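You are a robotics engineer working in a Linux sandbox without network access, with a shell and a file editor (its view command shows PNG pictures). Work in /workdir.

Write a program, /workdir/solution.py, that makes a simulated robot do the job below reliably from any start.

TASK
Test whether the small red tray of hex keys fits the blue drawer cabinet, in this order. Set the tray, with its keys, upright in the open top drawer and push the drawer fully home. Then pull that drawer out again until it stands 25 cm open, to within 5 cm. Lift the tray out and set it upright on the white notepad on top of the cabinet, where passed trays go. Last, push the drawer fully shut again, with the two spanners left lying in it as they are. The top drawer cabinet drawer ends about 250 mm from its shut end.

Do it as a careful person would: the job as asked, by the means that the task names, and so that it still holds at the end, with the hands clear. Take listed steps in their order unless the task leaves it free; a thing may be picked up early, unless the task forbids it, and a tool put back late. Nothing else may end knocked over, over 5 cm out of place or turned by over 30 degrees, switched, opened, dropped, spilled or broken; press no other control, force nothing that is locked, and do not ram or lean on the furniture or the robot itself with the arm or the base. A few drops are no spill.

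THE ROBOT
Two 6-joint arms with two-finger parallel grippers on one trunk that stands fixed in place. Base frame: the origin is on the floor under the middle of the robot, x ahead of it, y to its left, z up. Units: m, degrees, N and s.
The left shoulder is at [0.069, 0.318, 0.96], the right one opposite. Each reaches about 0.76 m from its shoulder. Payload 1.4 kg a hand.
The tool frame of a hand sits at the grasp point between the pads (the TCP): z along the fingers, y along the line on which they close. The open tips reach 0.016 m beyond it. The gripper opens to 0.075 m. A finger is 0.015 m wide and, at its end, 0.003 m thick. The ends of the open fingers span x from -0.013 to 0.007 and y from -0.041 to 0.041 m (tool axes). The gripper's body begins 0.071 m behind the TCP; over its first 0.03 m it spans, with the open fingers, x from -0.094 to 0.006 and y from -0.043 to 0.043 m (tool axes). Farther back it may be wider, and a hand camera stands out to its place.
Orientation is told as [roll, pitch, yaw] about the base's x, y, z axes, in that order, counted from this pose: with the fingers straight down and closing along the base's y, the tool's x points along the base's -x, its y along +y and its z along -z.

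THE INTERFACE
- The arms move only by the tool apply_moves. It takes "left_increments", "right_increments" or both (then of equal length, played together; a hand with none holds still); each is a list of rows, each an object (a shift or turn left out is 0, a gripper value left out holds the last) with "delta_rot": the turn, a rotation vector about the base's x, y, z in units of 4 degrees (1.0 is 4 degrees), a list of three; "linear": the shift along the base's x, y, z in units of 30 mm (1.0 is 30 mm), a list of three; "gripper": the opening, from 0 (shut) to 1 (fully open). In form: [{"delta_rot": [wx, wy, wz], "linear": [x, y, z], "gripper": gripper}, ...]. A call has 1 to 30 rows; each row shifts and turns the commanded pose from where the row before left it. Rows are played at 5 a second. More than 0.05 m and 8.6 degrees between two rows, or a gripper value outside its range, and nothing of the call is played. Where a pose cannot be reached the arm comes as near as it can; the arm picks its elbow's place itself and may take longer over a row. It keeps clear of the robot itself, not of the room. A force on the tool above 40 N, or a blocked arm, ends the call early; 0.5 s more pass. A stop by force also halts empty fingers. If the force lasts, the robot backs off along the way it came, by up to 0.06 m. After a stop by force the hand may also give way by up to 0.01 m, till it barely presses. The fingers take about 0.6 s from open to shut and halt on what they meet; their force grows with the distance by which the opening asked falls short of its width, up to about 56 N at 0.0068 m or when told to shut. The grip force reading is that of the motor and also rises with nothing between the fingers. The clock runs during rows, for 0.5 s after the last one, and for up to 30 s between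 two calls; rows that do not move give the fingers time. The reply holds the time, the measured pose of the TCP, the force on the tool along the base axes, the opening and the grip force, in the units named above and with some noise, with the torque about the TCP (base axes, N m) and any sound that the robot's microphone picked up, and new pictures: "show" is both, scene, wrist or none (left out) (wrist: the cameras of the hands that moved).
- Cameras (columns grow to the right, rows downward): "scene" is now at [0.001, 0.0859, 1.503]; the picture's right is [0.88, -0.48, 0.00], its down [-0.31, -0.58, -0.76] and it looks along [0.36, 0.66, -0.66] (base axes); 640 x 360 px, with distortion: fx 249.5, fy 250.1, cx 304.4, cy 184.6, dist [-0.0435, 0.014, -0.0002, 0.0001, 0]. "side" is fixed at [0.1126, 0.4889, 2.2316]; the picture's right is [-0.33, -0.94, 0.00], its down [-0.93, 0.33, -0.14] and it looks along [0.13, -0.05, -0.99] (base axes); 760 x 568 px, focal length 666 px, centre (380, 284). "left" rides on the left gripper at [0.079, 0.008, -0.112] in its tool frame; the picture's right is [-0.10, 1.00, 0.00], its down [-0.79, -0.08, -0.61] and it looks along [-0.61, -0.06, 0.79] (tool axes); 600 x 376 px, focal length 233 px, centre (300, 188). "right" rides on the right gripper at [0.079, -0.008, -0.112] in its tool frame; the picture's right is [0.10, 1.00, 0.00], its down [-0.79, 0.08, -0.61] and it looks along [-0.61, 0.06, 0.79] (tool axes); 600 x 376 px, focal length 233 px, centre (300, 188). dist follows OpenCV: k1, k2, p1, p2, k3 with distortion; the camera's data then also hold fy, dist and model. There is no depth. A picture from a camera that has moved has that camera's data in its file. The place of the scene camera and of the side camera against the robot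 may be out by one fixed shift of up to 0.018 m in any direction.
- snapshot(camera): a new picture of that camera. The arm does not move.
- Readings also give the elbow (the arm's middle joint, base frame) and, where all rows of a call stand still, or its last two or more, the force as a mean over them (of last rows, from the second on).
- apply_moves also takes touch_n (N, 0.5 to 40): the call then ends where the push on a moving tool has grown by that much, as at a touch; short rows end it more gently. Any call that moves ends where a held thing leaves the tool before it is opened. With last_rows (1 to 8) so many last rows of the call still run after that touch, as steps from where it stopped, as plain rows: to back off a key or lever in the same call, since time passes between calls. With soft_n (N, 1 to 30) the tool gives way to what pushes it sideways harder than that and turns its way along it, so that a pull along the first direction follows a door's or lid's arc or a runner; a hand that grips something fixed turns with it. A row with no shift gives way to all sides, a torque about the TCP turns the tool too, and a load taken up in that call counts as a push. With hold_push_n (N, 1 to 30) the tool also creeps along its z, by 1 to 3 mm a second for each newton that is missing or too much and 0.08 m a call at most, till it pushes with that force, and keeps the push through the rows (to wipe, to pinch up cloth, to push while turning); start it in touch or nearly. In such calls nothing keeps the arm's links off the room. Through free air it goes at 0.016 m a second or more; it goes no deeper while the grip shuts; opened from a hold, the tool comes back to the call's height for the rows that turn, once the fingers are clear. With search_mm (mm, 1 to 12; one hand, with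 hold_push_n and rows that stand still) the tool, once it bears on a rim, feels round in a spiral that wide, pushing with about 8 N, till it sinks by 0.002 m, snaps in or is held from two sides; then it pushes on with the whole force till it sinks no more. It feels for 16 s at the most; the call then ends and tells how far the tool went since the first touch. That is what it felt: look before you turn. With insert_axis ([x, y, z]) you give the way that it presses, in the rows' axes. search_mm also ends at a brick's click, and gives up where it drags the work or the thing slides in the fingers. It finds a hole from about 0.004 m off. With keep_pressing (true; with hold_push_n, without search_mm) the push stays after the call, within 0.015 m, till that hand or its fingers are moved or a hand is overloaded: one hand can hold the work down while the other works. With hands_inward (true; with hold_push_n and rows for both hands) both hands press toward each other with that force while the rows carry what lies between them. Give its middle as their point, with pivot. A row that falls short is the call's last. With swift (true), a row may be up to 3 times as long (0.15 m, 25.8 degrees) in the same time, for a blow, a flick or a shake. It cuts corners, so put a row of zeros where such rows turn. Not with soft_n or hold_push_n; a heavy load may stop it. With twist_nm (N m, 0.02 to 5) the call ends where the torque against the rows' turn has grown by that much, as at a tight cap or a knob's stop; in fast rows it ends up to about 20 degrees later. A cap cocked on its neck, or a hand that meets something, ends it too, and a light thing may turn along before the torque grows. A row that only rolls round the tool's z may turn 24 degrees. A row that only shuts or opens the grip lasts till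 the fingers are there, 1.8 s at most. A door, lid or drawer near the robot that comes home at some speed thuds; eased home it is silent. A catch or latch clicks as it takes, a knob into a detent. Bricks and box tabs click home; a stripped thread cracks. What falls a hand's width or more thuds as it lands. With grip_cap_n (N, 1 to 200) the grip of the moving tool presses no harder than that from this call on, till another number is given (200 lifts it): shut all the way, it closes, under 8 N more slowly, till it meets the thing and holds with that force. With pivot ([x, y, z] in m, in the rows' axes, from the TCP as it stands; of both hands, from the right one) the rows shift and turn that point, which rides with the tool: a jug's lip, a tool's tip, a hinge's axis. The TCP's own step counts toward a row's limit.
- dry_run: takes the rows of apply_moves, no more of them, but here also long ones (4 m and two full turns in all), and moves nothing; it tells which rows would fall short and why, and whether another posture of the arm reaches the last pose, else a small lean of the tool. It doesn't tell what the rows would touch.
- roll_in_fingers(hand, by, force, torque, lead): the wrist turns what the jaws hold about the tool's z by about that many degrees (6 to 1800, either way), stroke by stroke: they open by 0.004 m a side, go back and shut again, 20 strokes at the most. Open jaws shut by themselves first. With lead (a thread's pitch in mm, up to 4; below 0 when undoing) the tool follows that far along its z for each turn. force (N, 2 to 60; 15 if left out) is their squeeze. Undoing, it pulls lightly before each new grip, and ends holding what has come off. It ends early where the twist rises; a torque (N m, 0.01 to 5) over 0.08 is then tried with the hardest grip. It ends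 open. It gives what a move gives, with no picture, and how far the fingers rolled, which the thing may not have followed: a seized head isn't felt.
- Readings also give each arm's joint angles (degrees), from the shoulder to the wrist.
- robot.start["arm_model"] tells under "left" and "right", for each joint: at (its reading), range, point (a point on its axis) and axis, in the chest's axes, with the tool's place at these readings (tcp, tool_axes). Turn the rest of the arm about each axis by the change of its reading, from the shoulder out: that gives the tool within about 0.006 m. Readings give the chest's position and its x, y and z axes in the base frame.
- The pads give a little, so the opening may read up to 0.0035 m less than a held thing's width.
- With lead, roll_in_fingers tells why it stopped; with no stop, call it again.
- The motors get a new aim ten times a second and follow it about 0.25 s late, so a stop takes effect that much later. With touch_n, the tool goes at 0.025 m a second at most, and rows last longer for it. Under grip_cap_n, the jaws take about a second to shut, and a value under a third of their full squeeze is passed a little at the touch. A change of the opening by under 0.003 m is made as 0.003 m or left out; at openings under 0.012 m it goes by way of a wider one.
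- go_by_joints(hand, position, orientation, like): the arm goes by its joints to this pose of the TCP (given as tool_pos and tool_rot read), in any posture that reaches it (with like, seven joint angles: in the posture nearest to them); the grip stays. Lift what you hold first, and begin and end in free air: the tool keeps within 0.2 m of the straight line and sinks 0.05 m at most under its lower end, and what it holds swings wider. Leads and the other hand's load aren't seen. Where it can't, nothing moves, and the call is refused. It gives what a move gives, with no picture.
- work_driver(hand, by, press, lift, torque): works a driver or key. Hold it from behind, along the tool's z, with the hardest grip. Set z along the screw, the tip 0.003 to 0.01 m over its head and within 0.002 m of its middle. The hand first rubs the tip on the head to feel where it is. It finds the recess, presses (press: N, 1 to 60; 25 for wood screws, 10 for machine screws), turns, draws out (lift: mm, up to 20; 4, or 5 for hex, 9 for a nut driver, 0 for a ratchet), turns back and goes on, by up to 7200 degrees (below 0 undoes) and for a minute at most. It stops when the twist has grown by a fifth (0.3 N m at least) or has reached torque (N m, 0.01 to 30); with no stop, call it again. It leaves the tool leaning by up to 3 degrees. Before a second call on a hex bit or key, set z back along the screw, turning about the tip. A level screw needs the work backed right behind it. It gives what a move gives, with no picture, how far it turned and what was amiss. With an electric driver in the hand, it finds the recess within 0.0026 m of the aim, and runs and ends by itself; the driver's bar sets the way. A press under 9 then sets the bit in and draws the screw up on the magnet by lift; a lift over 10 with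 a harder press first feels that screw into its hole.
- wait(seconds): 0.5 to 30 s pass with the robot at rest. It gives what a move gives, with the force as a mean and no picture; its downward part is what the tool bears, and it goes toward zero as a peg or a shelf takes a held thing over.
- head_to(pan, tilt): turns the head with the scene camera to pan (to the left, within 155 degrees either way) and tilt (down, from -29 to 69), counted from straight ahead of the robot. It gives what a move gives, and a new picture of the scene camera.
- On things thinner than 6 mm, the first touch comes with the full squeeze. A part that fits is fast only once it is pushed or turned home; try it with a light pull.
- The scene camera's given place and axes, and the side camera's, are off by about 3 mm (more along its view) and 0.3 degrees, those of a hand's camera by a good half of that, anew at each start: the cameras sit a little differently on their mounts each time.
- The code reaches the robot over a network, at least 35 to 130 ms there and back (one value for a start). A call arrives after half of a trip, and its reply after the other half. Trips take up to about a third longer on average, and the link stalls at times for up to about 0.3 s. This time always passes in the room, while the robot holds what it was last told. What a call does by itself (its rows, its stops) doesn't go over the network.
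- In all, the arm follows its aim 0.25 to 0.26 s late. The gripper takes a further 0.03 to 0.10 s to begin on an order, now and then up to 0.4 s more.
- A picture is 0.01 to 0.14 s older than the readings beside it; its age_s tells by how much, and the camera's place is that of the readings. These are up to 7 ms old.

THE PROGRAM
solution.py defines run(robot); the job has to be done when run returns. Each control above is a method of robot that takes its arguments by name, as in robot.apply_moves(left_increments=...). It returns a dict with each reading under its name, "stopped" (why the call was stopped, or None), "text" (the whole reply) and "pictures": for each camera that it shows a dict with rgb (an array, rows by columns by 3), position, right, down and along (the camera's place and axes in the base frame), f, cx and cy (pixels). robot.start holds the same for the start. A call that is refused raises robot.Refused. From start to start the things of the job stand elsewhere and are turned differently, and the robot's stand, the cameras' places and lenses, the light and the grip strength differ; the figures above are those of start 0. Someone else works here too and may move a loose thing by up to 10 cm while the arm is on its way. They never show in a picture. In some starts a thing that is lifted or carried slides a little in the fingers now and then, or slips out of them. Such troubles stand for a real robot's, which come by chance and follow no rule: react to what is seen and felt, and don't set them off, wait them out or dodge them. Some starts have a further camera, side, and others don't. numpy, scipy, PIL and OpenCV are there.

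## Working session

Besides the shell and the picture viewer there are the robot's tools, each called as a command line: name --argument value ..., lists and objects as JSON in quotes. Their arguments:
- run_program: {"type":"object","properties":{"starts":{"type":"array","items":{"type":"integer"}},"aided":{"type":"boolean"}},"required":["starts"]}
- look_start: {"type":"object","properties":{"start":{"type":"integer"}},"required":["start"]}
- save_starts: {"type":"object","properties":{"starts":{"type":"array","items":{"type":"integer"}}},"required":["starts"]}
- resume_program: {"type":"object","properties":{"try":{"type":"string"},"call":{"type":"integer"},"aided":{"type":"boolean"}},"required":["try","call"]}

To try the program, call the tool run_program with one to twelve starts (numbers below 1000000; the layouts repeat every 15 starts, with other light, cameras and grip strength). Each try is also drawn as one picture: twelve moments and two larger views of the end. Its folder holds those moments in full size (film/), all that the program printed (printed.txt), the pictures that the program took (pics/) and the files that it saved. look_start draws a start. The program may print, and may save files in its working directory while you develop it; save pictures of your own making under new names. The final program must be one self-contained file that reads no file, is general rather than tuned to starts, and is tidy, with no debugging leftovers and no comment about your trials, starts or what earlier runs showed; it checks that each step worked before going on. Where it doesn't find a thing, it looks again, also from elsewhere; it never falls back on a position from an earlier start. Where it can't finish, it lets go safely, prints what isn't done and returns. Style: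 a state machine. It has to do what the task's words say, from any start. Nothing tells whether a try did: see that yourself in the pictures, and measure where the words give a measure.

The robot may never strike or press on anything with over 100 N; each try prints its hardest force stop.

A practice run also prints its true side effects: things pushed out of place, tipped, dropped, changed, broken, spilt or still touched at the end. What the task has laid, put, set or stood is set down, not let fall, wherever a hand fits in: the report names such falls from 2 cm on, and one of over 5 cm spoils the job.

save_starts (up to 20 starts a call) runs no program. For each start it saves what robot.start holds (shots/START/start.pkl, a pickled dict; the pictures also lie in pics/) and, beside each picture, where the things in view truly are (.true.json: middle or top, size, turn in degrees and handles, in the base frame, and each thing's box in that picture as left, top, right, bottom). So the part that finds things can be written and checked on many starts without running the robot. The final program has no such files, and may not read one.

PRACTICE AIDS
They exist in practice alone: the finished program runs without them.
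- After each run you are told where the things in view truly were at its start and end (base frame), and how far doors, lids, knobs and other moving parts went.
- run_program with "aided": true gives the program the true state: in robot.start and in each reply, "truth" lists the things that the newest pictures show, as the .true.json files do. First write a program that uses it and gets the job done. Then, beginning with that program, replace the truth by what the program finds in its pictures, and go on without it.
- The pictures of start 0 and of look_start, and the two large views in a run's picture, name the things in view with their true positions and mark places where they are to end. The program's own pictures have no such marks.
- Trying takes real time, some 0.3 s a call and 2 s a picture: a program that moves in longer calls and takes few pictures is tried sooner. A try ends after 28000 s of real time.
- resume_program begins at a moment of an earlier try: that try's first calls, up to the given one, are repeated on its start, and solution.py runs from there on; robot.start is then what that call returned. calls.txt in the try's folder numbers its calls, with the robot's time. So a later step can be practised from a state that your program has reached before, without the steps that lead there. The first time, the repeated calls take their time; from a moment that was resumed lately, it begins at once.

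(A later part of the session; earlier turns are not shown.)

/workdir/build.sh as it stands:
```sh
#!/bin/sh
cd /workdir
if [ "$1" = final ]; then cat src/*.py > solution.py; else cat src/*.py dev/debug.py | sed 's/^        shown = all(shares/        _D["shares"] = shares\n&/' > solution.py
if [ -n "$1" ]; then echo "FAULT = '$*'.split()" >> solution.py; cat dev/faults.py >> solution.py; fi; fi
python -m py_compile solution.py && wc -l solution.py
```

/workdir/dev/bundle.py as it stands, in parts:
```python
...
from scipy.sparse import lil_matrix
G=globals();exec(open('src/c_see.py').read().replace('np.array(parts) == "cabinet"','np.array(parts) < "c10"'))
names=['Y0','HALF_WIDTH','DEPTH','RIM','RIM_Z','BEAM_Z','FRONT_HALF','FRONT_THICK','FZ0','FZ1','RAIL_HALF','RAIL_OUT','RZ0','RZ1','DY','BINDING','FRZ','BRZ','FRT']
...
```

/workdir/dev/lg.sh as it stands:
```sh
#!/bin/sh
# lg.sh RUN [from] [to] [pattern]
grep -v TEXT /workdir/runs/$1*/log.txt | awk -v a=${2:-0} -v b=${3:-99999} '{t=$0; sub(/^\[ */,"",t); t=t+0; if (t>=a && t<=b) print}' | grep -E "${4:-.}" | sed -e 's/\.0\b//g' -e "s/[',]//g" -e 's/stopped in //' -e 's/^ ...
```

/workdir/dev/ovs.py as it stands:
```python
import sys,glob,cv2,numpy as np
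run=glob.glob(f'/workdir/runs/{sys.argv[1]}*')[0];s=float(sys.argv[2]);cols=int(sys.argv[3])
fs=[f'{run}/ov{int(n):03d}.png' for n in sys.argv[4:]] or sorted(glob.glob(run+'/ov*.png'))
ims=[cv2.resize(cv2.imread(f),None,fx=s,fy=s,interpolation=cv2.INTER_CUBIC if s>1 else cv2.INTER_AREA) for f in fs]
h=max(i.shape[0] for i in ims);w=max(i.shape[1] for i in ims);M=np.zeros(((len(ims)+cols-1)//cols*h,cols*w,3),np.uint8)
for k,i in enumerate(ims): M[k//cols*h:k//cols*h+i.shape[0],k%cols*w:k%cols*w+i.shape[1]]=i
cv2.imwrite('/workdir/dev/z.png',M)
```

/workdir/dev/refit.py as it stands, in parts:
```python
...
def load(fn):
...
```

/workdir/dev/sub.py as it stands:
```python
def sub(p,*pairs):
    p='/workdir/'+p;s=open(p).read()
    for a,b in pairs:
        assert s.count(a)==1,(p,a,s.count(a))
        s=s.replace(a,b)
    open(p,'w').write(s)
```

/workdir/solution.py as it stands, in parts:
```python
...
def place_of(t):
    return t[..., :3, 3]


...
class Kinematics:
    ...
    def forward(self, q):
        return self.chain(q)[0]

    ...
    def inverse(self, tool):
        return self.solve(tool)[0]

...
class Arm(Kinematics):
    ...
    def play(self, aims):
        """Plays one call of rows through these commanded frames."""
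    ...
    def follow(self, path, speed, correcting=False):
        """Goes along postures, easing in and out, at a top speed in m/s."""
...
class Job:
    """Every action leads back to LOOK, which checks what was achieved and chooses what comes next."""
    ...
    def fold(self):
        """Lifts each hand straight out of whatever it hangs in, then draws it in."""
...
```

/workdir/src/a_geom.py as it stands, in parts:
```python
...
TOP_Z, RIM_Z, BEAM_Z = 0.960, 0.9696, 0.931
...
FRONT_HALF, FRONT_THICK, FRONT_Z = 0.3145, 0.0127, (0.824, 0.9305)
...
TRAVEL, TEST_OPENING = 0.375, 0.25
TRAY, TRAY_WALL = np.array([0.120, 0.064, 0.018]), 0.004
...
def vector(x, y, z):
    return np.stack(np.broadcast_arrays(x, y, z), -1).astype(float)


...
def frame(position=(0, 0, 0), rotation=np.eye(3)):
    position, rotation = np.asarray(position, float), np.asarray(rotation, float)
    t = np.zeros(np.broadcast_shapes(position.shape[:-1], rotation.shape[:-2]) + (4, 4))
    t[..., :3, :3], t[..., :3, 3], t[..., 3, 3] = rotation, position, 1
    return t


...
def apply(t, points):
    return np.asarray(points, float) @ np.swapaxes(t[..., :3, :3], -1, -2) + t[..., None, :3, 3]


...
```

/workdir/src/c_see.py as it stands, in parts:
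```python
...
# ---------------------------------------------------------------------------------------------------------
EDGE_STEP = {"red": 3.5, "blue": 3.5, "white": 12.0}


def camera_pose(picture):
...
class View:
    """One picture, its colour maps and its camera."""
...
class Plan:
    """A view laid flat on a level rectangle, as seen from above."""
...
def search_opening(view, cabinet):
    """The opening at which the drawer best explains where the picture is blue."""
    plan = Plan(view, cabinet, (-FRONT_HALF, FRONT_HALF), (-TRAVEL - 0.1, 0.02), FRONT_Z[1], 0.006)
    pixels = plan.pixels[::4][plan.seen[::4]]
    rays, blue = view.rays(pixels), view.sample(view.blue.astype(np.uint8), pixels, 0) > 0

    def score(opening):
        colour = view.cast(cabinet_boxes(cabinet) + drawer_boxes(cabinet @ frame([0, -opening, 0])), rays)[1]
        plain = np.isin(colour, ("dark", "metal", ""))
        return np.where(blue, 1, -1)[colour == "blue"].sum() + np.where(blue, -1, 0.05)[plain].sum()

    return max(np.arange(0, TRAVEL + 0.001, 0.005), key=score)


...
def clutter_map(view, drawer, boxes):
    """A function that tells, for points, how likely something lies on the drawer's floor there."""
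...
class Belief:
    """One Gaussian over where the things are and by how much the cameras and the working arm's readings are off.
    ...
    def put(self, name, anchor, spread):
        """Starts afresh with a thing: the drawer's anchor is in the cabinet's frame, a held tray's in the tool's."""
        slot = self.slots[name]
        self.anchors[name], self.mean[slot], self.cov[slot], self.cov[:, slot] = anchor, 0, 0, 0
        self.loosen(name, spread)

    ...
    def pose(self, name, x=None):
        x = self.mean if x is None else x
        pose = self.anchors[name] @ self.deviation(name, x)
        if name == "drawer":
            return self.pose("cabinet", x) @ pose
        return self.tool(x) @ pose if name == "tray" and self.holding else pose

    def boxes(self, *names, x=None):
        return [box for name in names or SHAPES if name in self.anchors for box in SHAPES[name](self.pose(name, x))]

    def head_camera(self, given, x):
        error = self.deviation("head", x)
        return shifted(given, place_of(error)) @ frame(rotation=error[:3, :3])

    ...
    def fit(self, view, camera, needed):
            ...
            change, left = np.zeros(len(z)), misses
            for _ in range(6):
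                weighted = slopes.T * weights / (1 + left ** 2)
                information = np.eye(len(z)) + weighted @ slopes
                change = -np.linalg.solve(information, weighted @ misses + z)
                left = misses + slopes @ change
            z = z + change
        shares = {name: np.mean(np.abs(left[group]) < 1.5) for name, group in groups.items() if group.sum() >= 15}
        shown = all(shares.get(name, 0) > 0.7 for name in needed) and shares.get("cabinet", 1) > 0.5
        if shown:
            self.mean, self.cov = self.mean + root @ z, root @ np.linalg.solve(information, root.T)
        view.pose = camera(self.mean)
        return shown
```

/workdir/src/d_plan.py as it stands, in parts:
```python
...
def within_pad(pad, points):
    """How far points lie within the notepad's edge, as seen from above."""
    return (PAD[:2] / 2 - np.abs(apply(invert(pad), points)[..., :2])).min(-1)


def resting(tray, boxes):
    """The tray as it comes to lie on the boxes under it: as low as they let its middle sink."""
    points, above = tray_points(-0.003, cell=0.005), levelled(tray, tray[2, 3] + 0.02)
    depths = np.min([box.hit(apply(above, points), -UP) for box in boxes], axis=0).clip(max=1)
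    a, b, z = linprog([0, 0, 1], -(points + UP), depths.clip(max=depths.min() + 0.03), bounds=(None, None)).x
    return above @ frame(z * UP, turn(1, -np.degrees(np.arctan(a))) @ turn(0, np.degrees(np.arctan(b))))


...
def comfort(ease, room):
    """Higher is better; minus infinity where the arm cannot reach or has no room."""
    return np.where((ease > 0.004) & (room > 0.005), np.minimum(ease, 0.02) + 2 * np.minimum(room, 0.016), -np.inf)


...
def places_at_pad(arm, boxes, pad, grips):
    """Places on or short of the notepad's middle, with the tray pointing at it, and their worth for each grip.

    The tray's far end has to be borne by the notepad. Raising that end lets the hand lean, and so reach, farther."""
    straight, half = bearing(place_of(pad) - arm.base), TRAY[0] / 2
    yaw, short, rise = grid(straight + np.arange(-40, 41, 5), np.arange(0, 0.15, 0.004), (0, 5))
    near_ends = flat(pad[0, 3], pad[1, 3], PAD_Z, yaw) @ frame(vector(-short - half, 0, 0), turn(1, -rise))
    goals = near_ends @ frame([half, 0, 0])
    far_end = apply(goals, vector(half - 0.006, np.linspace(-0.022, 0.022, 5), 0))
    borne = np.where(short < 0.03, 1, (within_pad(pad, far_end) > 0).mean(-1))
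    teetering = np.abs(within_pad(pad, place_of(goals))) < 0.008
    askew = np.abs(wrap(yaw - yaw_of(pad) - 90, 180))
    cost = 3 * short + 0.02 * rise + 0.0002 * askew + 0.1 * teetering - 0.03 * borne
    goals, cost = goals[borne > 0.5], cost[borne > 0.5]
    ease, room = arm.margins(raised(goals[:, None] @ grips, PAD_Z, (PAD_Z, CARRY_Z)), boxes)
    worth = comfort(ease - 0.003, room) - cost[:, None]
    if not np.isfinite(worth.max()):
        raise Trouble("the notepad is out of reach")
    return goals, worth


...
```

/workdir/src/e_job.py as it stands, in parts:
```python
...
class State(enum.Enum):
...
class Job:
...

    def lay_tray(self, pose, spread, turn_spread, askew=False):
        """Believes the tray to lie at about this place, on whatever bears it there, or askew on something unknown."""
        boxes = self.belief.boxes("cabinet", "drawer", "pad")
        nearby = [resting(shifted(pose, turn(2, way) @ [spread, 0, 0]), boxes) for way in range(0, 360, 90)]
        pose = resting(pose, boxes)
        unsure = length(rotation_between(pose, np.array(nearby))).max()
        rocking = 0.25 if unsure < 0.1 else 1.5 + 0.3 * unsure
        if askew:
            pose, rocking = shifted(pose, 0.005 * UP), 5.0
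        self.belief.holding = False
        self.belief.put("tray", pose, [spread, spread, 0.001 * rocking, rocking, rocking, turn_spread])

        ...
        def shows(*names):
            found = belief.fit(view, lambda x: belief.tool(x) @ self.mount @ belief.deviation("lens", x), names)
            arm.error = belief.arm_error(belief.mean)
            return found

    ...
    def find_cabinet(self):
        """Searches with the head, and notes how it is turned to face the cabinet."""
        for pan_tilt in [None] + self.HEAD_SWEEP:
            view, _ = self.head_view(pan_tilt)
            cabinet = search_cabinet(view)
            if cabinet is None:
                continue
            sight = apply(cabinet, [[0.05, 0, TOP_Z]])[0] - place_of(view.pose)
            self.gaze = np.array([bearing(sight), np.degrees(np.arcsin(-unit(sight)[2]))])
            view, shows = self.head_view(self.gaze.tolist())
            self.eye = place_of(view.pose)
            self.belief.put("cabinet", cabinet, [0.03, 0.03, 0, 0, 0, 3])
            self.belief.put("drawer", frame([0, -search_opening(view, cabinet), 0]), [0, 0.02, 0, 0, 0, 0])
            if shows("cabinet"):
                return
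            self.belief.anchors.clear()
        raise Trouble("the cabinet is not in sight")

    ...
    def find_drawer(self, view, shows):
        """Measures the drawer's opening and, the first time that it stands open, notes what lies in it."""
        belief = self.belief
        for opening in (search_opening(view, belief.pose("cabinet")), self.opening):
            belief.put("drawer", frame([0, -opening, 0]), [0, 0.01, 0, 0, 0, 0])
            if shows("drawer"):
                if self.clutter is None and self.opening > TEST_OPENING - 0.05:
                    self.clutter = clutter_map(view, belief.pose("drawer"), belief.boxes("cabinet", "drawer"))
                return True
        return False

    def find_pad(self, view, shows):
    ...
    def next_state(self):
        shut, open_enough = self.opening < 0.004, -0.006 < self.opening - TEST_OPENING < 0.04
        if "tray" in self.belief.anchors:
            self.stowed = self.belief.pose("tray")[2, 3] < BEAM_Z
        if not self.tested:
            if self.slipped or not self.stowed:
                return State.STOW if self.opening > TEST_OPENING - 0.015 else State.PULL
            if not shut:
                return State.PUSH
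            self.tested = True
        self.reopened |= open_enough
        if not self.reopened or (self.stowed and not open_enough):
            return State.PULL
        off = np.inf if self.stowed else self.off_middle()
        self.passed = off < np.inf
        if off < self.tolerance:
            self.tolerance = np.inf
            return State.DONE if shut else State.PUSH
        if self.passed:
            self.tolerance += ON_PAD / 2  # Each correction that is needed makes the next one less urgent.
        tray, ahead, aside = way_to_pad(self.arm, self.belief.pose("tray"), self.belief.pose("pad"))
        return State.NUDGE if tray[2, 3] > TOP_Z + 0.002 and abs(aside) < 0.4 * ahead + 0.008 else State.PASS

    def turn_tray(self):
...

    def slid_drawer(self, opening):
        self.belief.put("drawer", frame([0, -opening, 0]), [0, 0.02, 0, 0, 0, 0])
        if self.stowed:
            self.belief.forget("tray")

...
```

```bash
cd /workdir && W=230 dev/lg.sh 020_start10 262 280 ; echo; W=200 dev/lg.sh 020_start6 458 494 'fit|!!|#'; W=200 dev/lg.sh 020_start6 790 808 'fit|!!'
```

```text
[262.1] #108 r n4 tip [204.8 114.4 998.8] lag [-2.7 1.6 14.1] F [0.7 -1.8 -3.7] gap 0.0633 q [-5 26 72 40 -12 -13] 
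[262.1] fit044 W [tray] {cab: 1 pad: 0.95 tra: 0.99} tray [172.6 137.9 991.3] y148 t1.2 err[-1 -0 0] -0 T2 | pad [163.7 230.3 960] y93 t0 err[-2 2 0] 1 T0 | open 256.5 (256.3) dq [-0.3 0.8 0.1 5.8 -0.6 3.9]
[262.1] >> hold_over 
[265.8] #110 r n11 tip [179.6 211.3 1029.6] lag [7.7 -1.8 -32.2] F [8.3 -10.2 -3.8] gap 0.0633 q [-8 48 32 50 -5 -4] 
[267.8] #111 r n7 tip [189.4 199.4 982.3] lag [7.8 -5.3 -20.3] F [7.1 -8.3 -3.4] gap 0.0633 q [-8 52 32 55 -4 -4] 
[269.2] #112 r n4 tip [195.3 196.9 986.3] lag [4.7 1.3 2.6] F [-5.3 4.2 2.8] gap 0.0633 q [-8 51 32 57 -4 -4] 
[270.6] #113 r n4 tip [192.8 197 987.3] lag [-1.5 2.4 12] F [4.9 -7.3 -5.3] gap 0.0633 q [-8 50 34 55 -4 -4] 
[271.9] #114 r n4 tip [188.9 204.8 995.6] lag [-0.2 3.5 5.5] F [6.4 -7.7 -5.6] gap 0.0633 q [-8 51 32 54 -4 -4] 
[271.9] fit045 W [tray] {cab: 1 pad: 0.46 tra: 1} tray [164.6 236.8 982.5] y134 t1.1 err[-3 15 -1] -0 T2 | pad [163.6 230.5 960] y93 t0 err[-2 2 0] 1 T0 | open 256.6 (256.3) dq [-0.7 1.4 0.4 5.4 -1.2 3.8]
[271.9] fit046 W [pad] {cab: 1 pad: 0.46 tra: 1} tray [164.5 236.8 983.1] y134 t1.1 err[-3 14 0] -0 T2 | pad [163.6 230.5 960] y93 t0 err[-2 2 0] 1 T0 | open 256.6 (256.3) dq [-0.7 1.4 0.3 5.4 -1.2 3.8]
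[271.9] fit047 W [pad] {cab: 1 pad: 0.98 tra: 1} tray [164.4 236.3 982.9] y134 t1.1 err[-3 14 -0] -0 T2 | pad [162.2 242.5 960] y91 t0 err[-3 14 0] -1 T0 | open 256.6 (256.3) dq [-0.6 1.4 0.3 5.4 -1.2 3.8]
[271.9] >> hold_over 
[276.5] #118 r n3 tip [191.6 204.3 975.1] lag [0.3 2.4 25.7] F [-9.2 11.2 2.7] gap 0.063 q [-9 53 31 55 -5 -4] 
[276.5] !! TROUBLE hold_over the right arm did not get there: row 3 (right hand): the force on the tool passed its limit at 40 N (the readings are from after the stop); the commanded pose is now the measured one
[276.5] !! TROUBLE pass_tray the right arm did not get there: row 3 (right hand): the force on the tool passed its limit at 40 N (the readings are from after the stop); the commanded pose is now the measured one
[276.5] >> let_go tray [165.6 234 967.5] y134 t2.3 err[-4 13 -3] 0 T2 | pad [162.2 242.5 960] y91 t0 err[-3 14 0] -1 T0 | open 256.6 (256.3)
[276.5] >> put_back 
[276.5] >> hold_over 
[278.1] #119 r n5 tip [197.3 199.8 992.2] lag [-0.4 2.6 23.4] F [-8.2 10.5 3.8] gap 0.063 q [-9 51 31 57 -5 -5] 
[279.5] #120 r n4 tip [192.8 205.7 1014.7] lag [-1.3 4.2 2.8] F [-1.6 0.3 0.8] gap 0.063 q [-9 50 29 56 -5 -6] 

[461.5] #215 r n8 tip [333.2 -0.4 1151.3] lag [0.5 -3.4 4] F [-0.8 -0.1 -1.8] gap 0.0179 q [-16 9 55 76 -1 -1] 
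[465.3] #216 r n16 tip [538.9 -162.4 1059.1] lag [-1.6 0 -1.3] F [-1.2 1.1 2.2] gap 0.0179 q [-51 -45 115 70 -0 -0] 
[471.9] #220 r n16 tip [301 -121.1 1025.1] lag [-4.1 0.3 -0.4] F [1.1 -1.3 -1.4] gap 0.0179 q [1 -0 90 70 0 -0] 
[471.9] fit162 W [cabinet] {cab: 0.89 dra: 0.69} open 250.1 (250) dq [-1.1 1.1 -1.3 2.6 -2.5 0.6]
[471.9] fit163 W [drawer] {cab: 0.89 dra: 0.7} open 250 (250) dq [-1.1 1.1 -1.3 2.6 -2.5 0.6]
[471.9] fit164 W [drawer] {cab: 0.89 dra: 0.69} open 250.1 (250) dq [-1.1 1.1 -1.3 2.6 -2.5 0.6]
[471.9] fit165 W [pad] {cab: 0.89 dra: 0.69 pad: 0.53} pad [-27.5 200 960] y75 t0 err[-3 3 -0] 0 T0 | open 250.1 (250) dq [-1.1 1.1 -1.3 2.6 -2.5 0.6]
[471.9] fit166 W [tray] {cab: 0.88 dra: 0.69 tra: 0.32} tray [241.2 103 960] y120 t0 err[9 1 0] -59 T0 | open 250.1 (250) dq [-1.1 1.1 -1.3 2.6 -2.5 0.6]
[471.9] fit167 W [tray] {cab: 0.89 dra: 0.7 tra: 0.99} tray [232.5 103.4 960] y178 t0 err[-0 1 0] -1 T0 | open 250.1 (250) dq [-1.1 1.1 -1.3 2.7 -2.5 0.6]
[471.9] fit168 W [pad] {cab: 0.89 dra: 0.66 pad: 0.53 tra: 0.99} tray [232.5 103.4 960] y178 t0 err[-0 1 0] -1 T0 | pad [-27.4 200.1 960] y75 t0 err[-3 3 -0] 0 T0 | open 250.1 (250) dq [-1.1 1.1 -1.3 
[480] #223 r n10 tip [322.5 15.9 1128.5] lag [-1.3 2.4 0.1] F [1.3 -2 -2.1] gap 0.0179 q [-15 10 61 70 0 0] 
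[480] fit169 W [cabinet] {cab: 1 tra: 1} tray [232.6 102.7 960.1] y179 t0 err[0 1 0] -0 T0 | open 250 (250) dq [-1.1 1.1 -1.3 2.8 -3 0.6]
[480] fit170 W [drawer] {cab: 1 dra: 0.97 tra: 1} tray [232.7 102.6 960.1] y179 t0.1 err[0 1 0] -0 T0 | open -1 (250) dq [-1.1 1.1 -1.2 2.7 -3 0.6]
[480] fit171 W [pad] {cab: 1 dra: 0.97 pad: 1 tra: 1} tray [232.7 102.6 960.1] y179 t0.1 err[0 1 0] -0 T0 | pad [-26.7 200.1 960] y75 t0 err[-2 3 0] -0 T0 | open -1.2 (250) dq [-1.1 1.1 -1.2 2.7 -3.1 
[484.3] #225 r n4 tip [322.3 15.5 1127.8] lag [-2.3 1.7 -0.2] F [-0.8 -0.9 1.1] gap 0.0748 q [-16 10 61 70 -1 -0] 
[488.5] #226 r n18 tip [75 75.8 1072.2] lag [-4.3 -0.1 -4.6] F [4 -1.6 -0.3] gap 0.0748 q [13 29 76 7 26 -51] 
[493.1] #228 r n18 tip [-50.8 -71.5 999.5] lag [-4.5 21.4 -85] F [-4.2 0.7 -2.1] gap 0.0748 q [36 54 84 -57 45 -90] 
[493.1] !! TROUBLE pull the right arm did not get there: row 17 (right hand): the arm was blocked (forearm on something outside); the commanded pose is now the measured one
[798.6] fit231 W [cabinet] {cab: 0.93 dra: 0.88} open 252.1 (252.4) dq [-1 0.7 -0.9 2.5 -2.8 0.6]
[798.6] fit232 W [drawer] {cab: 0.93 dra: 0.9} open 251.9 (252.4) dq [-1 0.7 -0.9 2.5 -2.8 0.6]
[798.6] fit233 W [pad] {cab: 0.93 dra: 0.91} pad [-27.1 199.9 960] y75 t0 err[-2 3 -0] 0 T0 | open 251.9 (252.4) dq [-1 0.7 -0.9 2.5 -2.8 0.6]
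[798.6] fit234 W [tray] {cab: 0.93 dra: 0.91} tray [64.4 110.7 960] y-44 t0 err[-4 41 0] -10 T0 | open 251.9 (252.4) dq [-1 0.7 -0.9 2.5 -2.8 0.6]
[798.6] fit235 W [pad] {cab: 0.93 dra: 0.91} pad [-27.1 199.9 960] y75 t0 err[-2 3 -0] 0 T0 | open 251.9 (252.4) dq [-1 0.7 -0.9 2.5 -2.8 0.6]
[798.6] fit236 W [tray] {cab: 0.93 dra: 0.91} tray [64.4 110.7 960] y-44 t0 err[-4 41 0] -10 T0 | open 251.9 (252.4) dq [-1 0.7 -0.9 2.5 -2.8 0.6]
[806.9] fit237 W [cabinet] {cab: 1} open 251.9 (252.4) dq [-1 0.7 -0.9 2.8 -3.2 0.7]
[806.9] fit238 W [pad] {cab: 1 pad: 0.97} pad [-26.8 199.9 960] y75 t0 err[-2 3 -0] 0 T0 | open 251.9 (252.4) dq [-1 0.8 -0.9 2.8 -3.2 0.7]
[806.9] fit239 W [tray] {cab: 1 pad: 1 tra: 1} tray [71.4 67.9 962.5] y146 t0.1 err[3 -1 2] 0 T0 | pad [-26.7 199.8 960] y75 t0 err[-2 3 -0] -0 T0 | open 251.9 (252.4) dq [-1 0.8 -0.9 2.8 -3.2 0.7]
```

```bash
cd /workdir && cat src/*.py > solution.py && cat >> solution.py <<'EOF'


def run(robot):
    job = Job(robot); job.fold(); arm = job.arms[1]
    np.set_printoptions(precision=1, suppress=True, linewidth=200)
    ims = [robot.head_to(pan=-15, tilt=10)['pictures']['scene']['rgb']]
    arm.follow(np.linspace(arm.q, [-8, 26, 72, 35, 0, 0], 20), 0.17)
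    for goal in ([-8, 36, 52, 38, 0, 0], [-8, 41, 42, 42, 0, 0], [-8, 44, 36, 44, 0, 0], [-8, 46, 32, 46, 0, 0], [-8, 47, 29, 47, 0, 0], [-8, 46, 32, 46, 0, 0], [-8, 41, 42, 42, 0, 0], [25, 41, 42, 42, 0, 0], [25, 46, 32, 46, 0, 0], [25, 47, 29, 47, 0, 0]):
        try: arm.play(arm.forward(np.linspace(arm.inverse(arm.aim), goal, 12)))
        except Trouble as e: print(e)
        a = arm.q; arm.reply = robot.wait(seconds=1)
        print(goal, a, arm.q, np.array(arm.reply['right_joint angles']), 1000 * (place_of(arm.aim) - place_of(arm.read_pose)), arm.reply['right_contact_force'], arm.reply['right_moment'])
        if goal[2] == 29: ims.append(robot.head_to(pan=-15, tilt=25)['pictures']['scene']['rgb'])
    cv2.imwrite('up.png', np.vstack(ims)[..., ::-1])
EOF
python -m py_compile solution.py
```

```text
(no output)
```

run_program --starts '[10]' --aided true

```text
start 10: the program ran to its end; ended at 72 s after 28 calls; force stops 0; side effects: none; picture: runs/021_start10/film.png
truly, at the start (base frame, m): hex key tray middle [0.569, -0.364, 0.969], turned -135.0 degrees; top drawer cabinet drawer inside top [0.643, -0.077, 0.837], turned -135.0 degrees; top drawer cabinet drawer middle [0.577, -0.011, 0.863], slid to 0.25 (shut 0.0, open 0.375); notepad middle [0.707, -0.376, 0.964], turned -43.0 degrees; paint brush middle [0.403, -0.474, 0.868], turned -45.0 degrees; blank flange middle [0.304, -0.544, 0.871], turned -135.0 degrees; 6 mm hex key middle [0.565, -0.363, 0.967], turned -135.0 degrees; 5 mm hex key middle [0.575, -0.365, 0.966], turned -135.0 degrees; 4 mm hex key middle [0.585, -0.366, 0.966], turned -135.0 degrees; adjustable spanner middle [0.603, 0.062, 0.845], turned -147.0 degrees; grease tin middle [0.177, -0.601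, 0.877], turned -135.0 degrees; spanner middle [0.678, -0.105, 0.841], turned -103.0 degrees; bronze bush middle [0.057, -0.665, 0.87], turned -135.0 degrees
truly, at the end (base frame, m): hex key tray middle [0.569, -0.364, 0.969], turned -135.0 degrees; top drawer cabinet drawer inside top [0.643, -0.077, 0.837], turned -135.0 degrees; top drawer cabinet drawer middle [0.577, -0.011, 0.863], slid to 0.25 (shut 0.0, open 0.375); notepad middle [0.707, -0.376, 0.964], turned -43.0 degrees; spanner middle [0.678, -0.105, 0.841], turned -103.0 degrees; adjustable spanner middle [0.603, 0.062, 0.845], turned -147.0 degrees; 4 mm hex key middle [0.585, -0.366, 0.966], turned -135.0 degrees; 5 mm hex key middle [0.575, -0.365, 0.966], turned -135.0 degrees; 6 mm hex key middle [0.565, -0.363, 0.967], turned -135.0 degrees
truly, parts that move: top drawer cabinet drawer slides from 0 (shut) to 375 (open) mm: 250 at the start, 250 to 250 on the way, 250 at the end; second drawer cabinet drawer slides from 0 (shut) to 375 (open) mm: 0 at the start, 0 to 0 on the way, 0 at the end; third drawer cabinet drawer slides from 0 (shut) to 375 (open) mm: 0 at the start, 0 to 0 on the way, 0 at the end
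[-8, 36, 52, 38, 0, 0] [-8.1 35.3 52.6 37.5 -0.   0.1] [-8.  35.3 52.6 37.4  0.   0.1] [-8.  35.3  0.  52.5 37.4 90.   0.1] [ 0.7  0.4 -4.5] [-6.3, 0.6, -3.9] [-0.01, -0.07, 0.01]
[-8, 41, 42, 42, 0, 0] [-8.  40.6 42.  41.9 -0.   0.1] [-8.  40.7 41.9 42.  -0.   0.1] [-8.  40.7  0.  41.9 42.  90.   0.1] [ 0.6 -0.1 -3.9] [-0.3, 0.2, 0.6] [0.01, 0.01, 0.01]
[-8, 44, 36, 44, 0, 0] [-8.1 43.2 36.6 43.5  0.   0.1] [-8.1 43.1 36.6 43.5  0.   0.1] [-8.1 43.2  0.  36.3 43.7 89.9  0.1] [ 1.   0.5 -6.2] [-8.8, 1.2, -4.1] [-0.05, -0.05, 0.0]
[-8, 46, 32, 46, 0, 0] [-8.  45.8 31.6 46.  -0.   0.1] [-8.  45.9 31.6 46.1 -0.   0.1] [-8.  45.7  0.  32.  45.8 90.   0.1] [ 0.  -0.  -4.2] [-8.5, 1.5, -4.7] [-0.02, -0.08, 0.01]
[-8, 47, 29, 47, 0, 0] [-7.9 47.  30.  47.4  0.1  0.1] [-8.  47.7 28.7 48.  -0.   0. ] [-8.  47.5  0.  29.1 47.8 90.   0. ] [ 1.2 -0.   9. ] [-4.0, 1.1, -2.6] [0.04, 0.05, 0.04]
[-8, 46, 32, 46, 0, 0] [-8.  46.  31.1 46.5 -0.   0. ] [-8.  46.  31.2 46.4 -0.   0.1] [-8.  46.   0.  31.  46.6 90.   0.1] [ 0.5 -0.2 -4.6] [-1.4, 0.8, -0.4] [0.0, 0.02, 0.01]
[-8, 41, 42, 42, 0, 0] [-8.  42.2 41.3 42.7 -0.   0.1] [-8.  42.2 41.4 42.6 -0.   0.1] [-8.  42.3  0.  41.1 42.8 90.   0.1] [-1.3 -0.1  9.6] [9.1, -0.9, 3.3] [-0.02, 0.1, 0.03]
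[25, 41, 42, 42, 0, 0] [25.  42.5 41.3 42.4  0.3  0.4] [25.  42.5 41.2 42.5  0.1  0.3] [25.1 42.5  0.  41.1 42.5 90.2  0.3] [-2.2 -1.2 11.1] [5.6, 2.7, 2.5] [-0.01, 0.03, 0.02]
[25, 46, 32, 46, 0, 0] [25.1 45.4 32.4 45.7  0.3  0.3] [25.1 45.4 32.4 45.7  0.3  0.3] [25.  45.5  0.  32.3 45.8 90.2  0.3] [ 0.9  0.1 -3.5] [-6.6, -3.2, -5.0] [0.04, -0.03, 0.03]
[25, 47, 29, 47, 0, 0] [25.  46.7 28.3 47.1  0.   0.1] [25.  46.9 28.1 47.3  0.   0.1] [25.  47.   0.  27.9 47.3 90.   0.1] [ 0.1  0.4 -7. ] [-7.5, -3.2, -3.8] [0.03, -0.09, -0.03]
```

View /workdir/runs/021_start10/up.png

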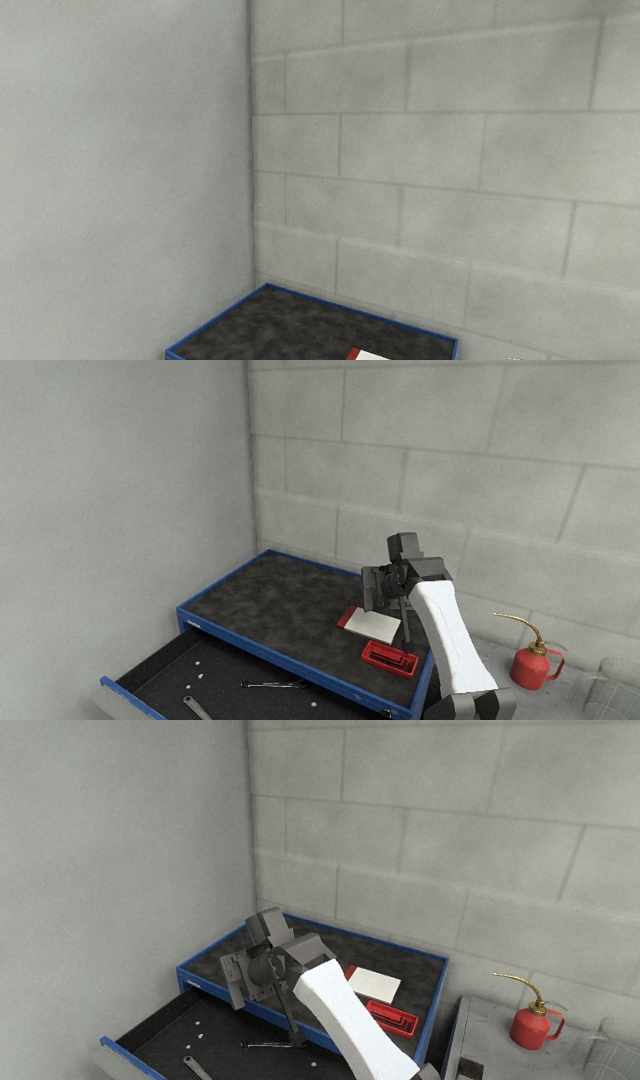

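```bash
cd /workdir && head -4 runs/021_start10/printed.txt | cut -c1-260
```

```text
[-8, 36, 52, 38, 0, 0] [-8.1 35.3 52.6 37.5 -0.   0.1] [-8.  35.3 52.6 37.4  0.   0.1] [-8.  35.3  0.  52.5 37.4 90.   0.1] [ 0.7  0.4 -4.5] [-6.3, 0.6, -3.9] [-0.01, -0.07, 0.01]
[-8, 41, 42, 42, 0, 0] [-8.  40.6 42.  41.9 -0.   0.1] [-8.  40.7 41.9 42.  -0.   0.1] [-8.  40.7  0.  41.9 42.  90.   0.1] [ 0.6 -0.1 -3.9] [-0.3, 0.2, 0.6] [0.01, 0.01, 0.01]
[-8, 44, 36, 44, 0, 0] [-8.1 43.2 36.6 43.5  0.   0.1] [-8.1 43.1 36.6 43.5  0.   0.1] [-8.1 43.2  0.  36.3 43.7 89.9  0.1] [ 1.   0.5 -6.2] [-8.8, 1.2, -4.1] [-0.05, -0.05, 0.0]
[-8, 46, 32, 46, 0, 0] [-8.  45.8 31.6 46.  -0.   0.1] [-8.  45.9 31.6 46.1 -0.   0.1] [-8.  45.7  0.  32.  45.8 90.   0.1] [ 0.  -0.  -4.2] [-8.5, 1.5, -4.7] [-0.02, -0.08, 0.01]
```

```bash
cd /workdir && python dev/ovs.py 020_start6 1 2 162 170 234 239
```

```text
(no output)
```

View /workdir/dev/z.png

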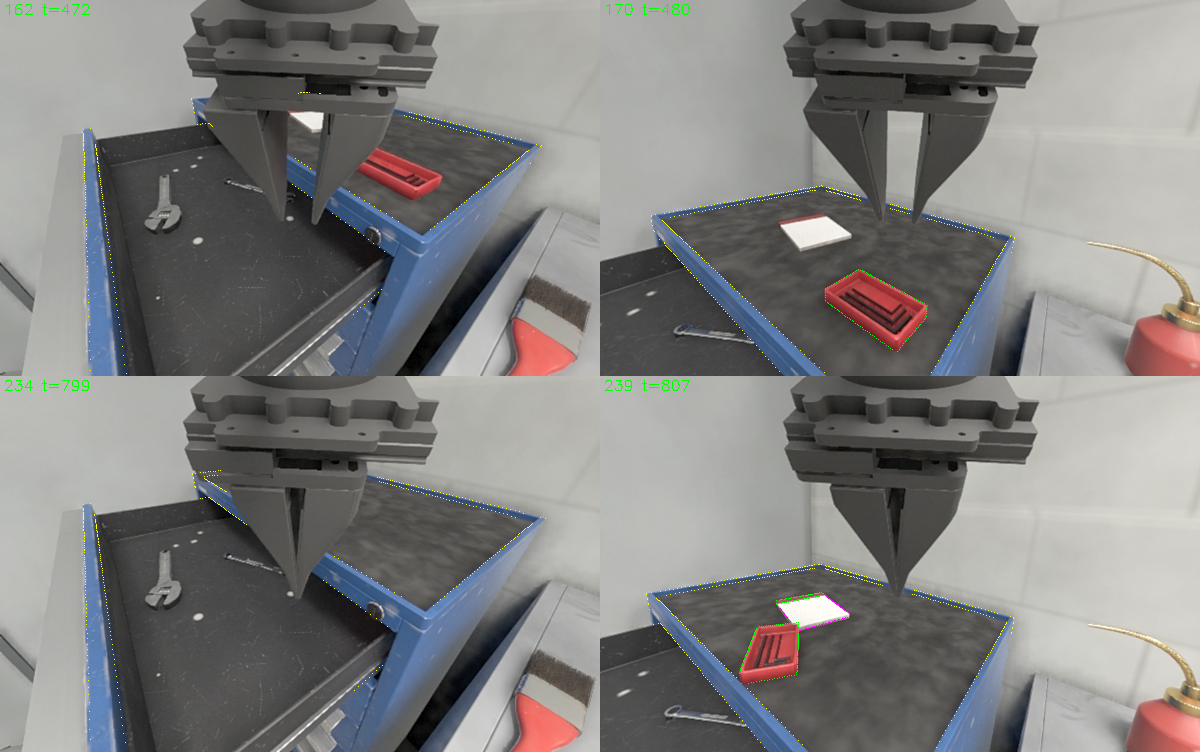

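```bash
cd /workdir && python - <<'EOF'
exec(open('dev/sub.py').read())
sub('src/c_see.py',
('''    """The opening at which the drawer best explains where the picture is blue."""
    plan = Plan(view, cabinet, (-FRONT_HALF, FRONT_HALF), (-TRAVEL - 0.1, 0.02), FRONT_Z[1], 0.006)
''','''    """The opening at which the drawer best explains where the picture is blue; None if its way is not in view."""
    plan = Plan(view, cabinet, (-FRONT_HALF, FRONT_HALF), (-TRAVEL - 0.1, 0.02), FRONT_Z[1], 0.006)
    if plan.seen[:, plan.y[0] > -TEST_OPENING - 0.02].all(1).mean() < 0.1:
        return None
'''),
('''EDGE_STEP = {"red": 3.5, "blue": 3.5, "white": 12.0}
''','''EDGE_STEP = {"red": 3.5, "blue": 3.5, "white": 12.0}
SHARE_SHOWN = {"cabinet": 0.7, "drawer": 0.55, "pad": 0.7, "tray": 0.7}
'''),
('''shares.get(name, 0) > 0.7 for''','''shares.get(name, 0) > SHARE_SHOWN[name] for'''))
sub('src/d_plan.py',
('''    """Higher is better; minus infinity where the arm cannot reach or has no room."""
    return np.where((ease > 0.004) & (room > 0.005), np.minimum(ease, 0.02) + 2 * np.minimum(room, 0.016), -np.inf)
''','''    """Higher is better; minus infinity where the arm cannot reach or has no room. A nearly straight arm is unsteady."""
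    score = np.minimum(ease, 0.02) + 4 * np.minimum(ease, 0.014) + 2 * np.minimum(room, 0.016)
    return np.where((ease > 0.004) & (room > 0.005), score, -np.inf)
'''),
('''def resting(tray, boxes):''','''def borne_by_pad(pad, trays):
    """How much of the end of trays, the one along their x, lies over the notepad."""
    far_end = apply(trays, vector(TRAY[0] / 2 - 0.006, np.linspace(-0.022, 0.022, 5), 0))
    return (within_pad(pad, far_end) > 0).mean(-1)


def resting(tray, boxes):'''),
('''    far_end = apply(goals, vector(half - 0.006, np.linspace(-0.022, 0.022, 5), 0))
    borne = np.where(short < 0.03, 1, (within_pad(pad, far_end) > 0).mean(-1))
''','''    borne = np.where(short < 0.03, 1, borne_by_pad(pad, goals))
'''),
('''comfort(ease - 0.003, room) - cost''','''comfort(ease - 0.002, room) - cost'''))
sub('src/e_job.py',
('''            self.belief.put("drawer", frame([0, -search_opening(view, cabinet), 0]), [0, 0.02, 0, 0, 0, 0])
''','''            self.lay_drawer(search_opening(view, cabinet) or 0.0, 0.02)
'''),
('''        belief = self.belief
        for opening in (search_opening(view, belief.pose("cabinet")), self.opening):
            belief.put("drawer", frame([0, -opening, 0]), [0, 0.01, 0, 0, 0, 0])
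            if shows("drawer"):
                if self.clutter is None and self.opening > TEST_OPENING - 0.05:
                    self.clutter = clutter_map(view, belief.pose("drawer"), belief.boxes("cabinet", "drawer"))
                return True
        return False
''','''        belief, former = self.belief, self.opening
        found = search_opening(view, belief.pose("cabinet"))
        if found is None:
            return False
        self.lay_drawer(found, 0.01)
        if not shows("drawer"):
            self.lay_drawer(former, 0.02)
            return False
        if self.clutter is None and self.opening > TEST_OPENING - 0.05:
            self.clutter = clutter_map(view, belief.pose("drawer"), belief.boxes("cabinet", "drawer"))
        return True
'''),
('''    def lay_tray(self''','''    def lay_drawer(self, opening, spread):
        self.belief.put("drawer", frame([0, -opening, 0]), [0, spread, 0, 0, 0, 0])

    def lay_tray(self'''),
('''    def slid_drawer(self, opening):
        self.belief.put("drawer", frame([0, -opening, 0]), [0, 0.02, 0, 0, 0, 0])
''','''    def slid_drawer(self, opening):
        self.lay_drawer(opening, 0.02)
'''),
('''        return State.NUDGE if tray[2, 3] > TOP_Z + 0.002 and abs(aside) < 0.4 * ahead + 0.008 else State.PASS
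''','''        mounted = self.passed or (tray[2, 3] > TOP_Z + 0.002 and borne_by_pad(self.belief.pose("pad"), tray) > 0)
        return State.NUDGE if mounted and abs(aside) < 0.4 * ahead + 0.008 else State.PASS
'''))
EOF
python dev/t_plan.py 2>&1 | tail -15 | cut -c1-230; FAR=0.04 python dev/t_plan.py 1 3 4 7 9 14 2>&1 | tail -7 | sed 's/.*\(D0.[0-9]*\).*pass/\1 pass/' | cut -c1-200
cat > dev/t_open.py <<'EOF'
exec(open('/workdir/dev/lib.py').read())
out=[]
for f in sorted(glob.glob('runs/01[34]*/fit*.pkl')):
    d=pickle.load(open(f,'rb'))
    if d['wrist'] or d['needed']!=('drawer',): continue
    b=Belief();b.mean,b.cov,b.anchors=d['mean'],d['cov'],d['anchors']
    v=View(d['pic']);v.hidden=d['hidden'];v.pose=b.head_camera(v.pose,b.mean)
    plan = Plan(v, b.pose('cabinet'), (-FRONT_HALF, FRONT_HALF), (-TRAVEL - 0.1, 0.02), FRONT_Z[1], 0.006)
    out.append(plan.seen[:, plan.y[0] > -TEST_OPENING - 0.02].all(1).mean())
print(len(out),np.percentile(out,[0,10,50]).tolist())
EOF
python dev/t_open.py
```

```text
 0 D0.642 TURN (0.058 L50) [0.221 0.055 0.   ]->[ 0.221  0.083 45.   ] stow (0.000 L50) [  0.105  -0.085 150.   ] pass (0.000 L50) rise 0 short 0.016 (0.000) nudge (0.002 L45) 0.9s
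 1 D0.715 stow (0.000 L50) [  0.045  -0.085 -10.   ] pass (0.040 L50) rise 0 short 0.044 (0.000) nudge (0.013 L52) 0.7s
 2 D0.639 stow (0.000 L50) [  0.045  -0.085 -10.   ] pass (0.022 L50) rise 0 short 0.000 (0.000) nudge (0.010 L45) 1.1s
 3 D0.760 stow (0.022 L50) [  0.045  -0.085 -10.   ] pass (0.040 L50) rise 0 short 0.096 (0.000) nudge (0.014 L52) 0.6s
 4 D0.713 TURN (0.058 L43) [0.255 0.219 0.   ]->[  0.241   0.177 -15.   ] stow (0.000 L50) [  0.045  -0.085 -10.   ] pass (0.040 L50) rise 0 short 0.048 (0.000) nudge (0.011 L45) 0.8s
 5 D0.724 stow (0.022 L50) [  0.045  -0.085 -10.   ] pass (0.040 L50) rise 0 short 0.064 (0.000) nudge (0.014 L52) 0.6s
 6 D0.760 stow (0.022 L50) [  0.045  -0.085 -10.   ] pass (0.040 L50) rise 0 short 0.096 (0.000) nudge (0.014 L52) 0.6s
 7 D0.723 TURN (0.058 L50) [0.255 0.109 0.   ]->[  0.241   0.095 -15.   ] stow (0.022 L50) [  0.045  -0.085 -10.   ] pass (0.040 L50) rise 0 short 0.060 (0.000) nudge (0.013 L52) 0.6s
 8 D0.665 stow (0.000 L50) [  0.045  -0.085 -10.   ] pass (0.040 L50) rise 0 short 0.000 (0.000) nudge (0.011 L45) 0.8s
 9 D0.763 TURN (0.058 L43) [0.255 0.163 0.   ]->[  0.235   0.143 -15.   ] stow (0.022 L50) [  0.045  -0.085 -10.   ] pass (0.040 L50) rise 0 short 0.100 (0.000) nudge (0.015 L58) 0.8s
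10 D0.651 stow (0.000 L50) [  0.045  -0.085 -10.   ] pass (0.040 L50) rise 0 short 0.000 (0.000) nudge (0.011 L45) 0.9s
11 D0.700 TURN (0.058 L43) [0.255 0.175 0.   ]->[0.255 0.147 0.   ] stow (0.022 L50) [  0.045  -0.085 -10.   ] pass (0.040 L50) rise 0 short 0.036 (0.000) nudge (0.009 L45) 0.9s
12 D0.721 TURN (0.058 L50) [0.255 0.134 0.   ]->[  0.24    0.148 -15.   ] stow (0.000 L50) [  0.045  -0.085 -10.   ] pass (0.040 L50) rise 0 short 0.056 (0.000) nudge (0.011 L52) 0.9s
14 D0.736 stow (0.040 L50) [  0.045  -0.085 -10.   ] pass (0.040 L50) rise 0 short 0.076 (0.000) nudge (0.011 L52) 0.6s
maxrss MB 157.86328125
D0.755 pass (0.040 L50) rise 0 short 0.092 (0.000) nudge (0.014 L52) 0.6s
D0.800 pass (0.040 L50) rise 5 short 0.104 (0.010) nudge (0.015 L58) 0.6s
D0.753 pass (0.040 L50) rise 0 short 0.088 (0.000) nudge (0.012 L52) 0.8s
D0.763 pass (0.040 L50) rise 0 short 0.100 (0.000) nudge (0.014 L58) 0.5s
D0.803 pass (0.040 L50) rise 5 short 0.108 (0.015) nudge (0.014 L58) 0.7s
D0.776 pass (0.040 L50) rise 0 short 0.112 (0.000) nudge (0.012 L58) 0.5s
maxrss MB 157.20703125
164 [1.0, 1.0, 1.0]
```

```bash
cd /workdir && ./build.sh drop_in nohead
```

```text
1694 solution.py
```

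run_program --starts '[2,7,15]' --aided true

```text
start 2: the program ran to its end; ended at 345 s after 146 calls; force stops 0; side effects: none; picture: runs/022_start2/film.png
truly, at the start (base frame, m): hex key tray middle [0.519, -0.385, 0.969], turned -135.0 degrees; top drawer cabinet drawer inside top [0.608, -0.113, 0.837], turned -135.0 degrees; top drawer cabinet drawer middle [0.541, -0.046, 0.863], slid to 0.2499 (shut 0.0, open 0.375); notepad middle [0.697, -0.243, 0.964], turned 101.0 degrees; 6 mm hex key middle [0.514, -0.384, 0.967], turned -135.0 degrees; 5 mm hex key middle [0.525, -0.385, 0.966], turned -135.0 degrees; 4 mm hex key middle [0.535, -0.387, 0.966], turned -135.0 degrees; paint brush middle [0.368, -0.509, 0.868], turned -45.0 degrees; adjustable spanner middle [0.567, 0.026, 0.845], turned -147.0 degrees; blank flange middle [0.269, -0.58, 0.871], turned -135.0 degrees; spanner middle [0.643, -0.141, 0.841], turned -103.0 degrees; grease tin middle [0.141, -0.636, 0.877], turned -135.0 degrees; second drawer cabinet drawer middle [0.718, -0.223, 0.755], slid to 0.0 (shut 0.0, open 0.375)
truly, at the end (base frame, m): hex key tray middle [0.7, -0.245, 0.977], turned -169.0 degrees; top drawer cabinet drawer inside top [0.784, -0.289, 0.837], turned -135.0 degrees; top drawer cabinet drawer middle [0.718, -0.223, 0.863], slid to -0.0 (shut 0.0, open 0.375); notepad middle [0.697, -0.243, 0.964], turned 101.0 degrees; 6 mm hex key middle [0.698, -0.242, 0.975], turned -168.0 degrees; 5 mm hex key middle [0.705, -0.249, 0.974], turned -167.0 degrees; 4 mm hex key middle [0.713, -0.257, 0.974], turned -169.0 degrees; paint brush middle [0.368, -0.509, 0.868], turned -45.0 degrees; blank flange middle [0.269, -0.58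, 0.871], turned -135.0 degrees; adjustable spanner middle [0.744, -0.15, 0.845], turned -147.0 degrees
truly, parts that move: top drawer cabinet drawer slides from 0 (shut) to 375 (open) mm: 249.9 at the start, -0 to 256.8 on the way, -0 at the end; second drawer cabinet drawer slides from 0 (shut) to 375 (open) mm: 0 at the start, 0 to 0 on the way, 0 at the end; third drawer cabinet drawer slides from 0 (shut) to 375 (open) mm: 0 at the start, 0 to 0 on the way, 0 at the end; fourth drawer cabinet drawer slides from 0 (shut) to 375 (open) mm: 0 at the start, 0 to 0 on the way, 0 at the end
While trying to set the tray in the drawer: the fingers do not hold the tray.
Done: the tray fits the drawer and stands on the notepad, and the drawer is shut.
{'FOLD': 1, 'LOOK': 0, 'STOW': 2, 'PUSH': 2, 'PULL': 1, 'PASS': 1, 'NUDGE': 0, 'DONE': 0} cpu 51

start 7: the program ran to its end; ended at 481 s after 217 calls; force stops 0; side effects: none; picture: runs/022_start7/film.png
truly, at the start (base frame, m): hex key tray middle [0.631, -0.426, 0.969], turned -135.0 degrees; top drawer cabinet drawer inside top [0.713, -0.148, 0.837], turned -135.0 degrees; top drawer cabinet drawer middle [0.647, -0.082, 0.863], slid to 0.25 (shut 0.0, open 0.375); notepad middle [0.782, -0.256, 0.964], turned 54.0 degrees; paint brush middle [0.474, -0.544, 0.868], turned -45.0 degrees; blank flange middle [0.375, -0.615, 0.871], turned -135.0 degrees; 6 mm hex key middle [0.627, -0.426, 0.967], turned -135.0 degrees; 5 mm hex key middle [0.637, -0.427, 0.966], turned -135.0 degrees; 4 mm hex key middle [0.647, -0.429, 0.966], turned -135.0 degrees; grease tin middle [0.247, -0.672, 0.877], turned -135.0 degrees; adjustable spanner middle [0.673, -0.009, 0.845], turned -147.0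 degrees
truly, at the end (base frame, m): hex key tray middle [0.782, -0.253, 0.977], turned -180.0 degrees; top drawer cabinet drawer middle [0.824, -0.258, 0.863], slid to -0.0 (shut 0.0, open 0.375); notepad middle [0.782, -0.256, 0.964], turned 54.0 degrees; paint brush middle [0.474, -0.544, 0.868], turned -45.0 degrees; 6 mm hex key middle [0.778, -0.249, 0.975], turned 179.0 degrees; 5 mm hex key middle [0.784, -0.258, 0.974], turned 179.0 degrees; 4 mm hex key middle [0.791, -0.266, 0.974], turned 180.0 degrees; blank flange middle [0.375, -0.615, 0.871], turned -135.0 degrees
truly, parts that move: top drawer cabinet drawer slides from 0 (shut) to 375 (open) mm: 250 at the start, -0 to 257.5 on the way, -0 at the end; second drawer cabinet drawer slides from 0 (shut) to 375 (open) mm: 0 at the start, 0 to 0 on the way, 0 at the end; third drawer cabinet drawer slides from 0 (shut) to 375 (open) mm: 0 at the start, 0 to 0 on the way, 0 at the end; fourth drawer cabinet drawer slides from 0 (shut) to 375 (open) mm: 0 at the start, 0 to 0 on the way, 0 at the end
While trying to set the tray in the drawer: the fingers do not hold the tray.
While trying to slide the tray to the notepad's middle: the hand's camera does not show the tray and the pad as expected.
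Done: the tray fits the drawer and stands on the notepad, and the drawer is shut.
{'FOLD': 1, 'LOOK': 0, 'STOW': 3, 'PUSH': 2, 'PULL': 1, 'PASS': 1, 'NUDGE': 2, 'DONE': 0} cpu 79

start 15: the program ran to its end; ended at 548 s after 205 calls; force stops 0; side effects: none; picture: runs/022_start15/film.png
truly, at the start (base frame, m): hex key tray middle [0.434, 0.687, 0.969], turned -45.0 degrees; top drawer cabinet drawer inside top [0.218, 0.784, 0.837], turned -45.0 degrees; top drawer cabinet drawer middle [0.152, 0.718, 0.863], slid to 0.25 (shut 0.0, open 0.375); notepad middle [0.301, 0.895, 0.964], turned -91.0 degrees; adjustable spanner middle [0.079, 0.744, 0.845], turned -57.0 degrees; spanner middle [0.247, 0.82, 0.841], turned -13.0 degrees; 6 mm hex key middle [0.433, 0.683, 0.967], turned -45.0 degrees; 5 mm hex key middle [0.435, 0.693, 0.966], turned -45.0 degrees; 4 mm hex key middle [0.436, 0.703, 0.966], turned -45.0 degrees; second drawer cabinet drawer middle [0.329, 0.895, 0.755], slid to 0.0 (shut 0.0, open 0.375); third drawer cabinet drawer middle [0.329, 0.895, 0.647], slid to 0.0 (shut 0.0, open 0.375); paint brush middle [0.615, 0.544, 0.868], turned 45.0 degrees
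truly, at the end (base frame, m): hex key tray middle [0.307, 0.9, 0.977], turned -127.0 degrees; top drawer cabinet drawer middle [0.329, 0.895, 0.863], slid to -0.0 (shut 0.0, open 0.375); notepad middle [0.301, 0.895, 0.964], turned -91.0 degrees; 6 mm hex key middle [0.303, 0.901, 0.975], turned -127.0 degrees; 5 mm hex key middle [0.313, 0.901, 0.974], turned -127.0 degrees; 4 mm hex key middle [0.322, 0.902, 0.974], turned -127.0 degrees; adjustable spanner middle [0.256, 0.921, 0.845], turned -57.0 degrees
truly, parts that move: top drawer cabinet drawer slides from 0 (shut) to 375 (open) mm: 250 at the start, -0 to 258.5 on the way, -0 at the end; second drawer cabinet drawer slides from 0 (shut) to 375 (open) mm: 0 at the start, 0 to 0 on the way, 0 at the end; third drawer cabinet drawer slides from 0 (shut) to 375 (open) mm: 0 at the start, 0 to 0 on the way, 0 at the end; bath lid turns from 0 (shut) to 100 (open) degrees: -0 at the start, -0 to -0 on the way, -0 at the end
While trying to set the tray in the drawer: the fingers do not hold the tray.
Done: the tray fits the drawer and stands on the notepad, and the drawer is shut.
{'FOLD': 1, 'LOOK': 0, 'STOW': 3, 'PUSH': 2, 'PULL': 1, 'PASS': 1, 'NUDGE': 0, 'DONE': 0} cpu 61
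```

```bash
cd /workdir && ./build.sh drop_out skew
```

```text
1694 solution.py
```

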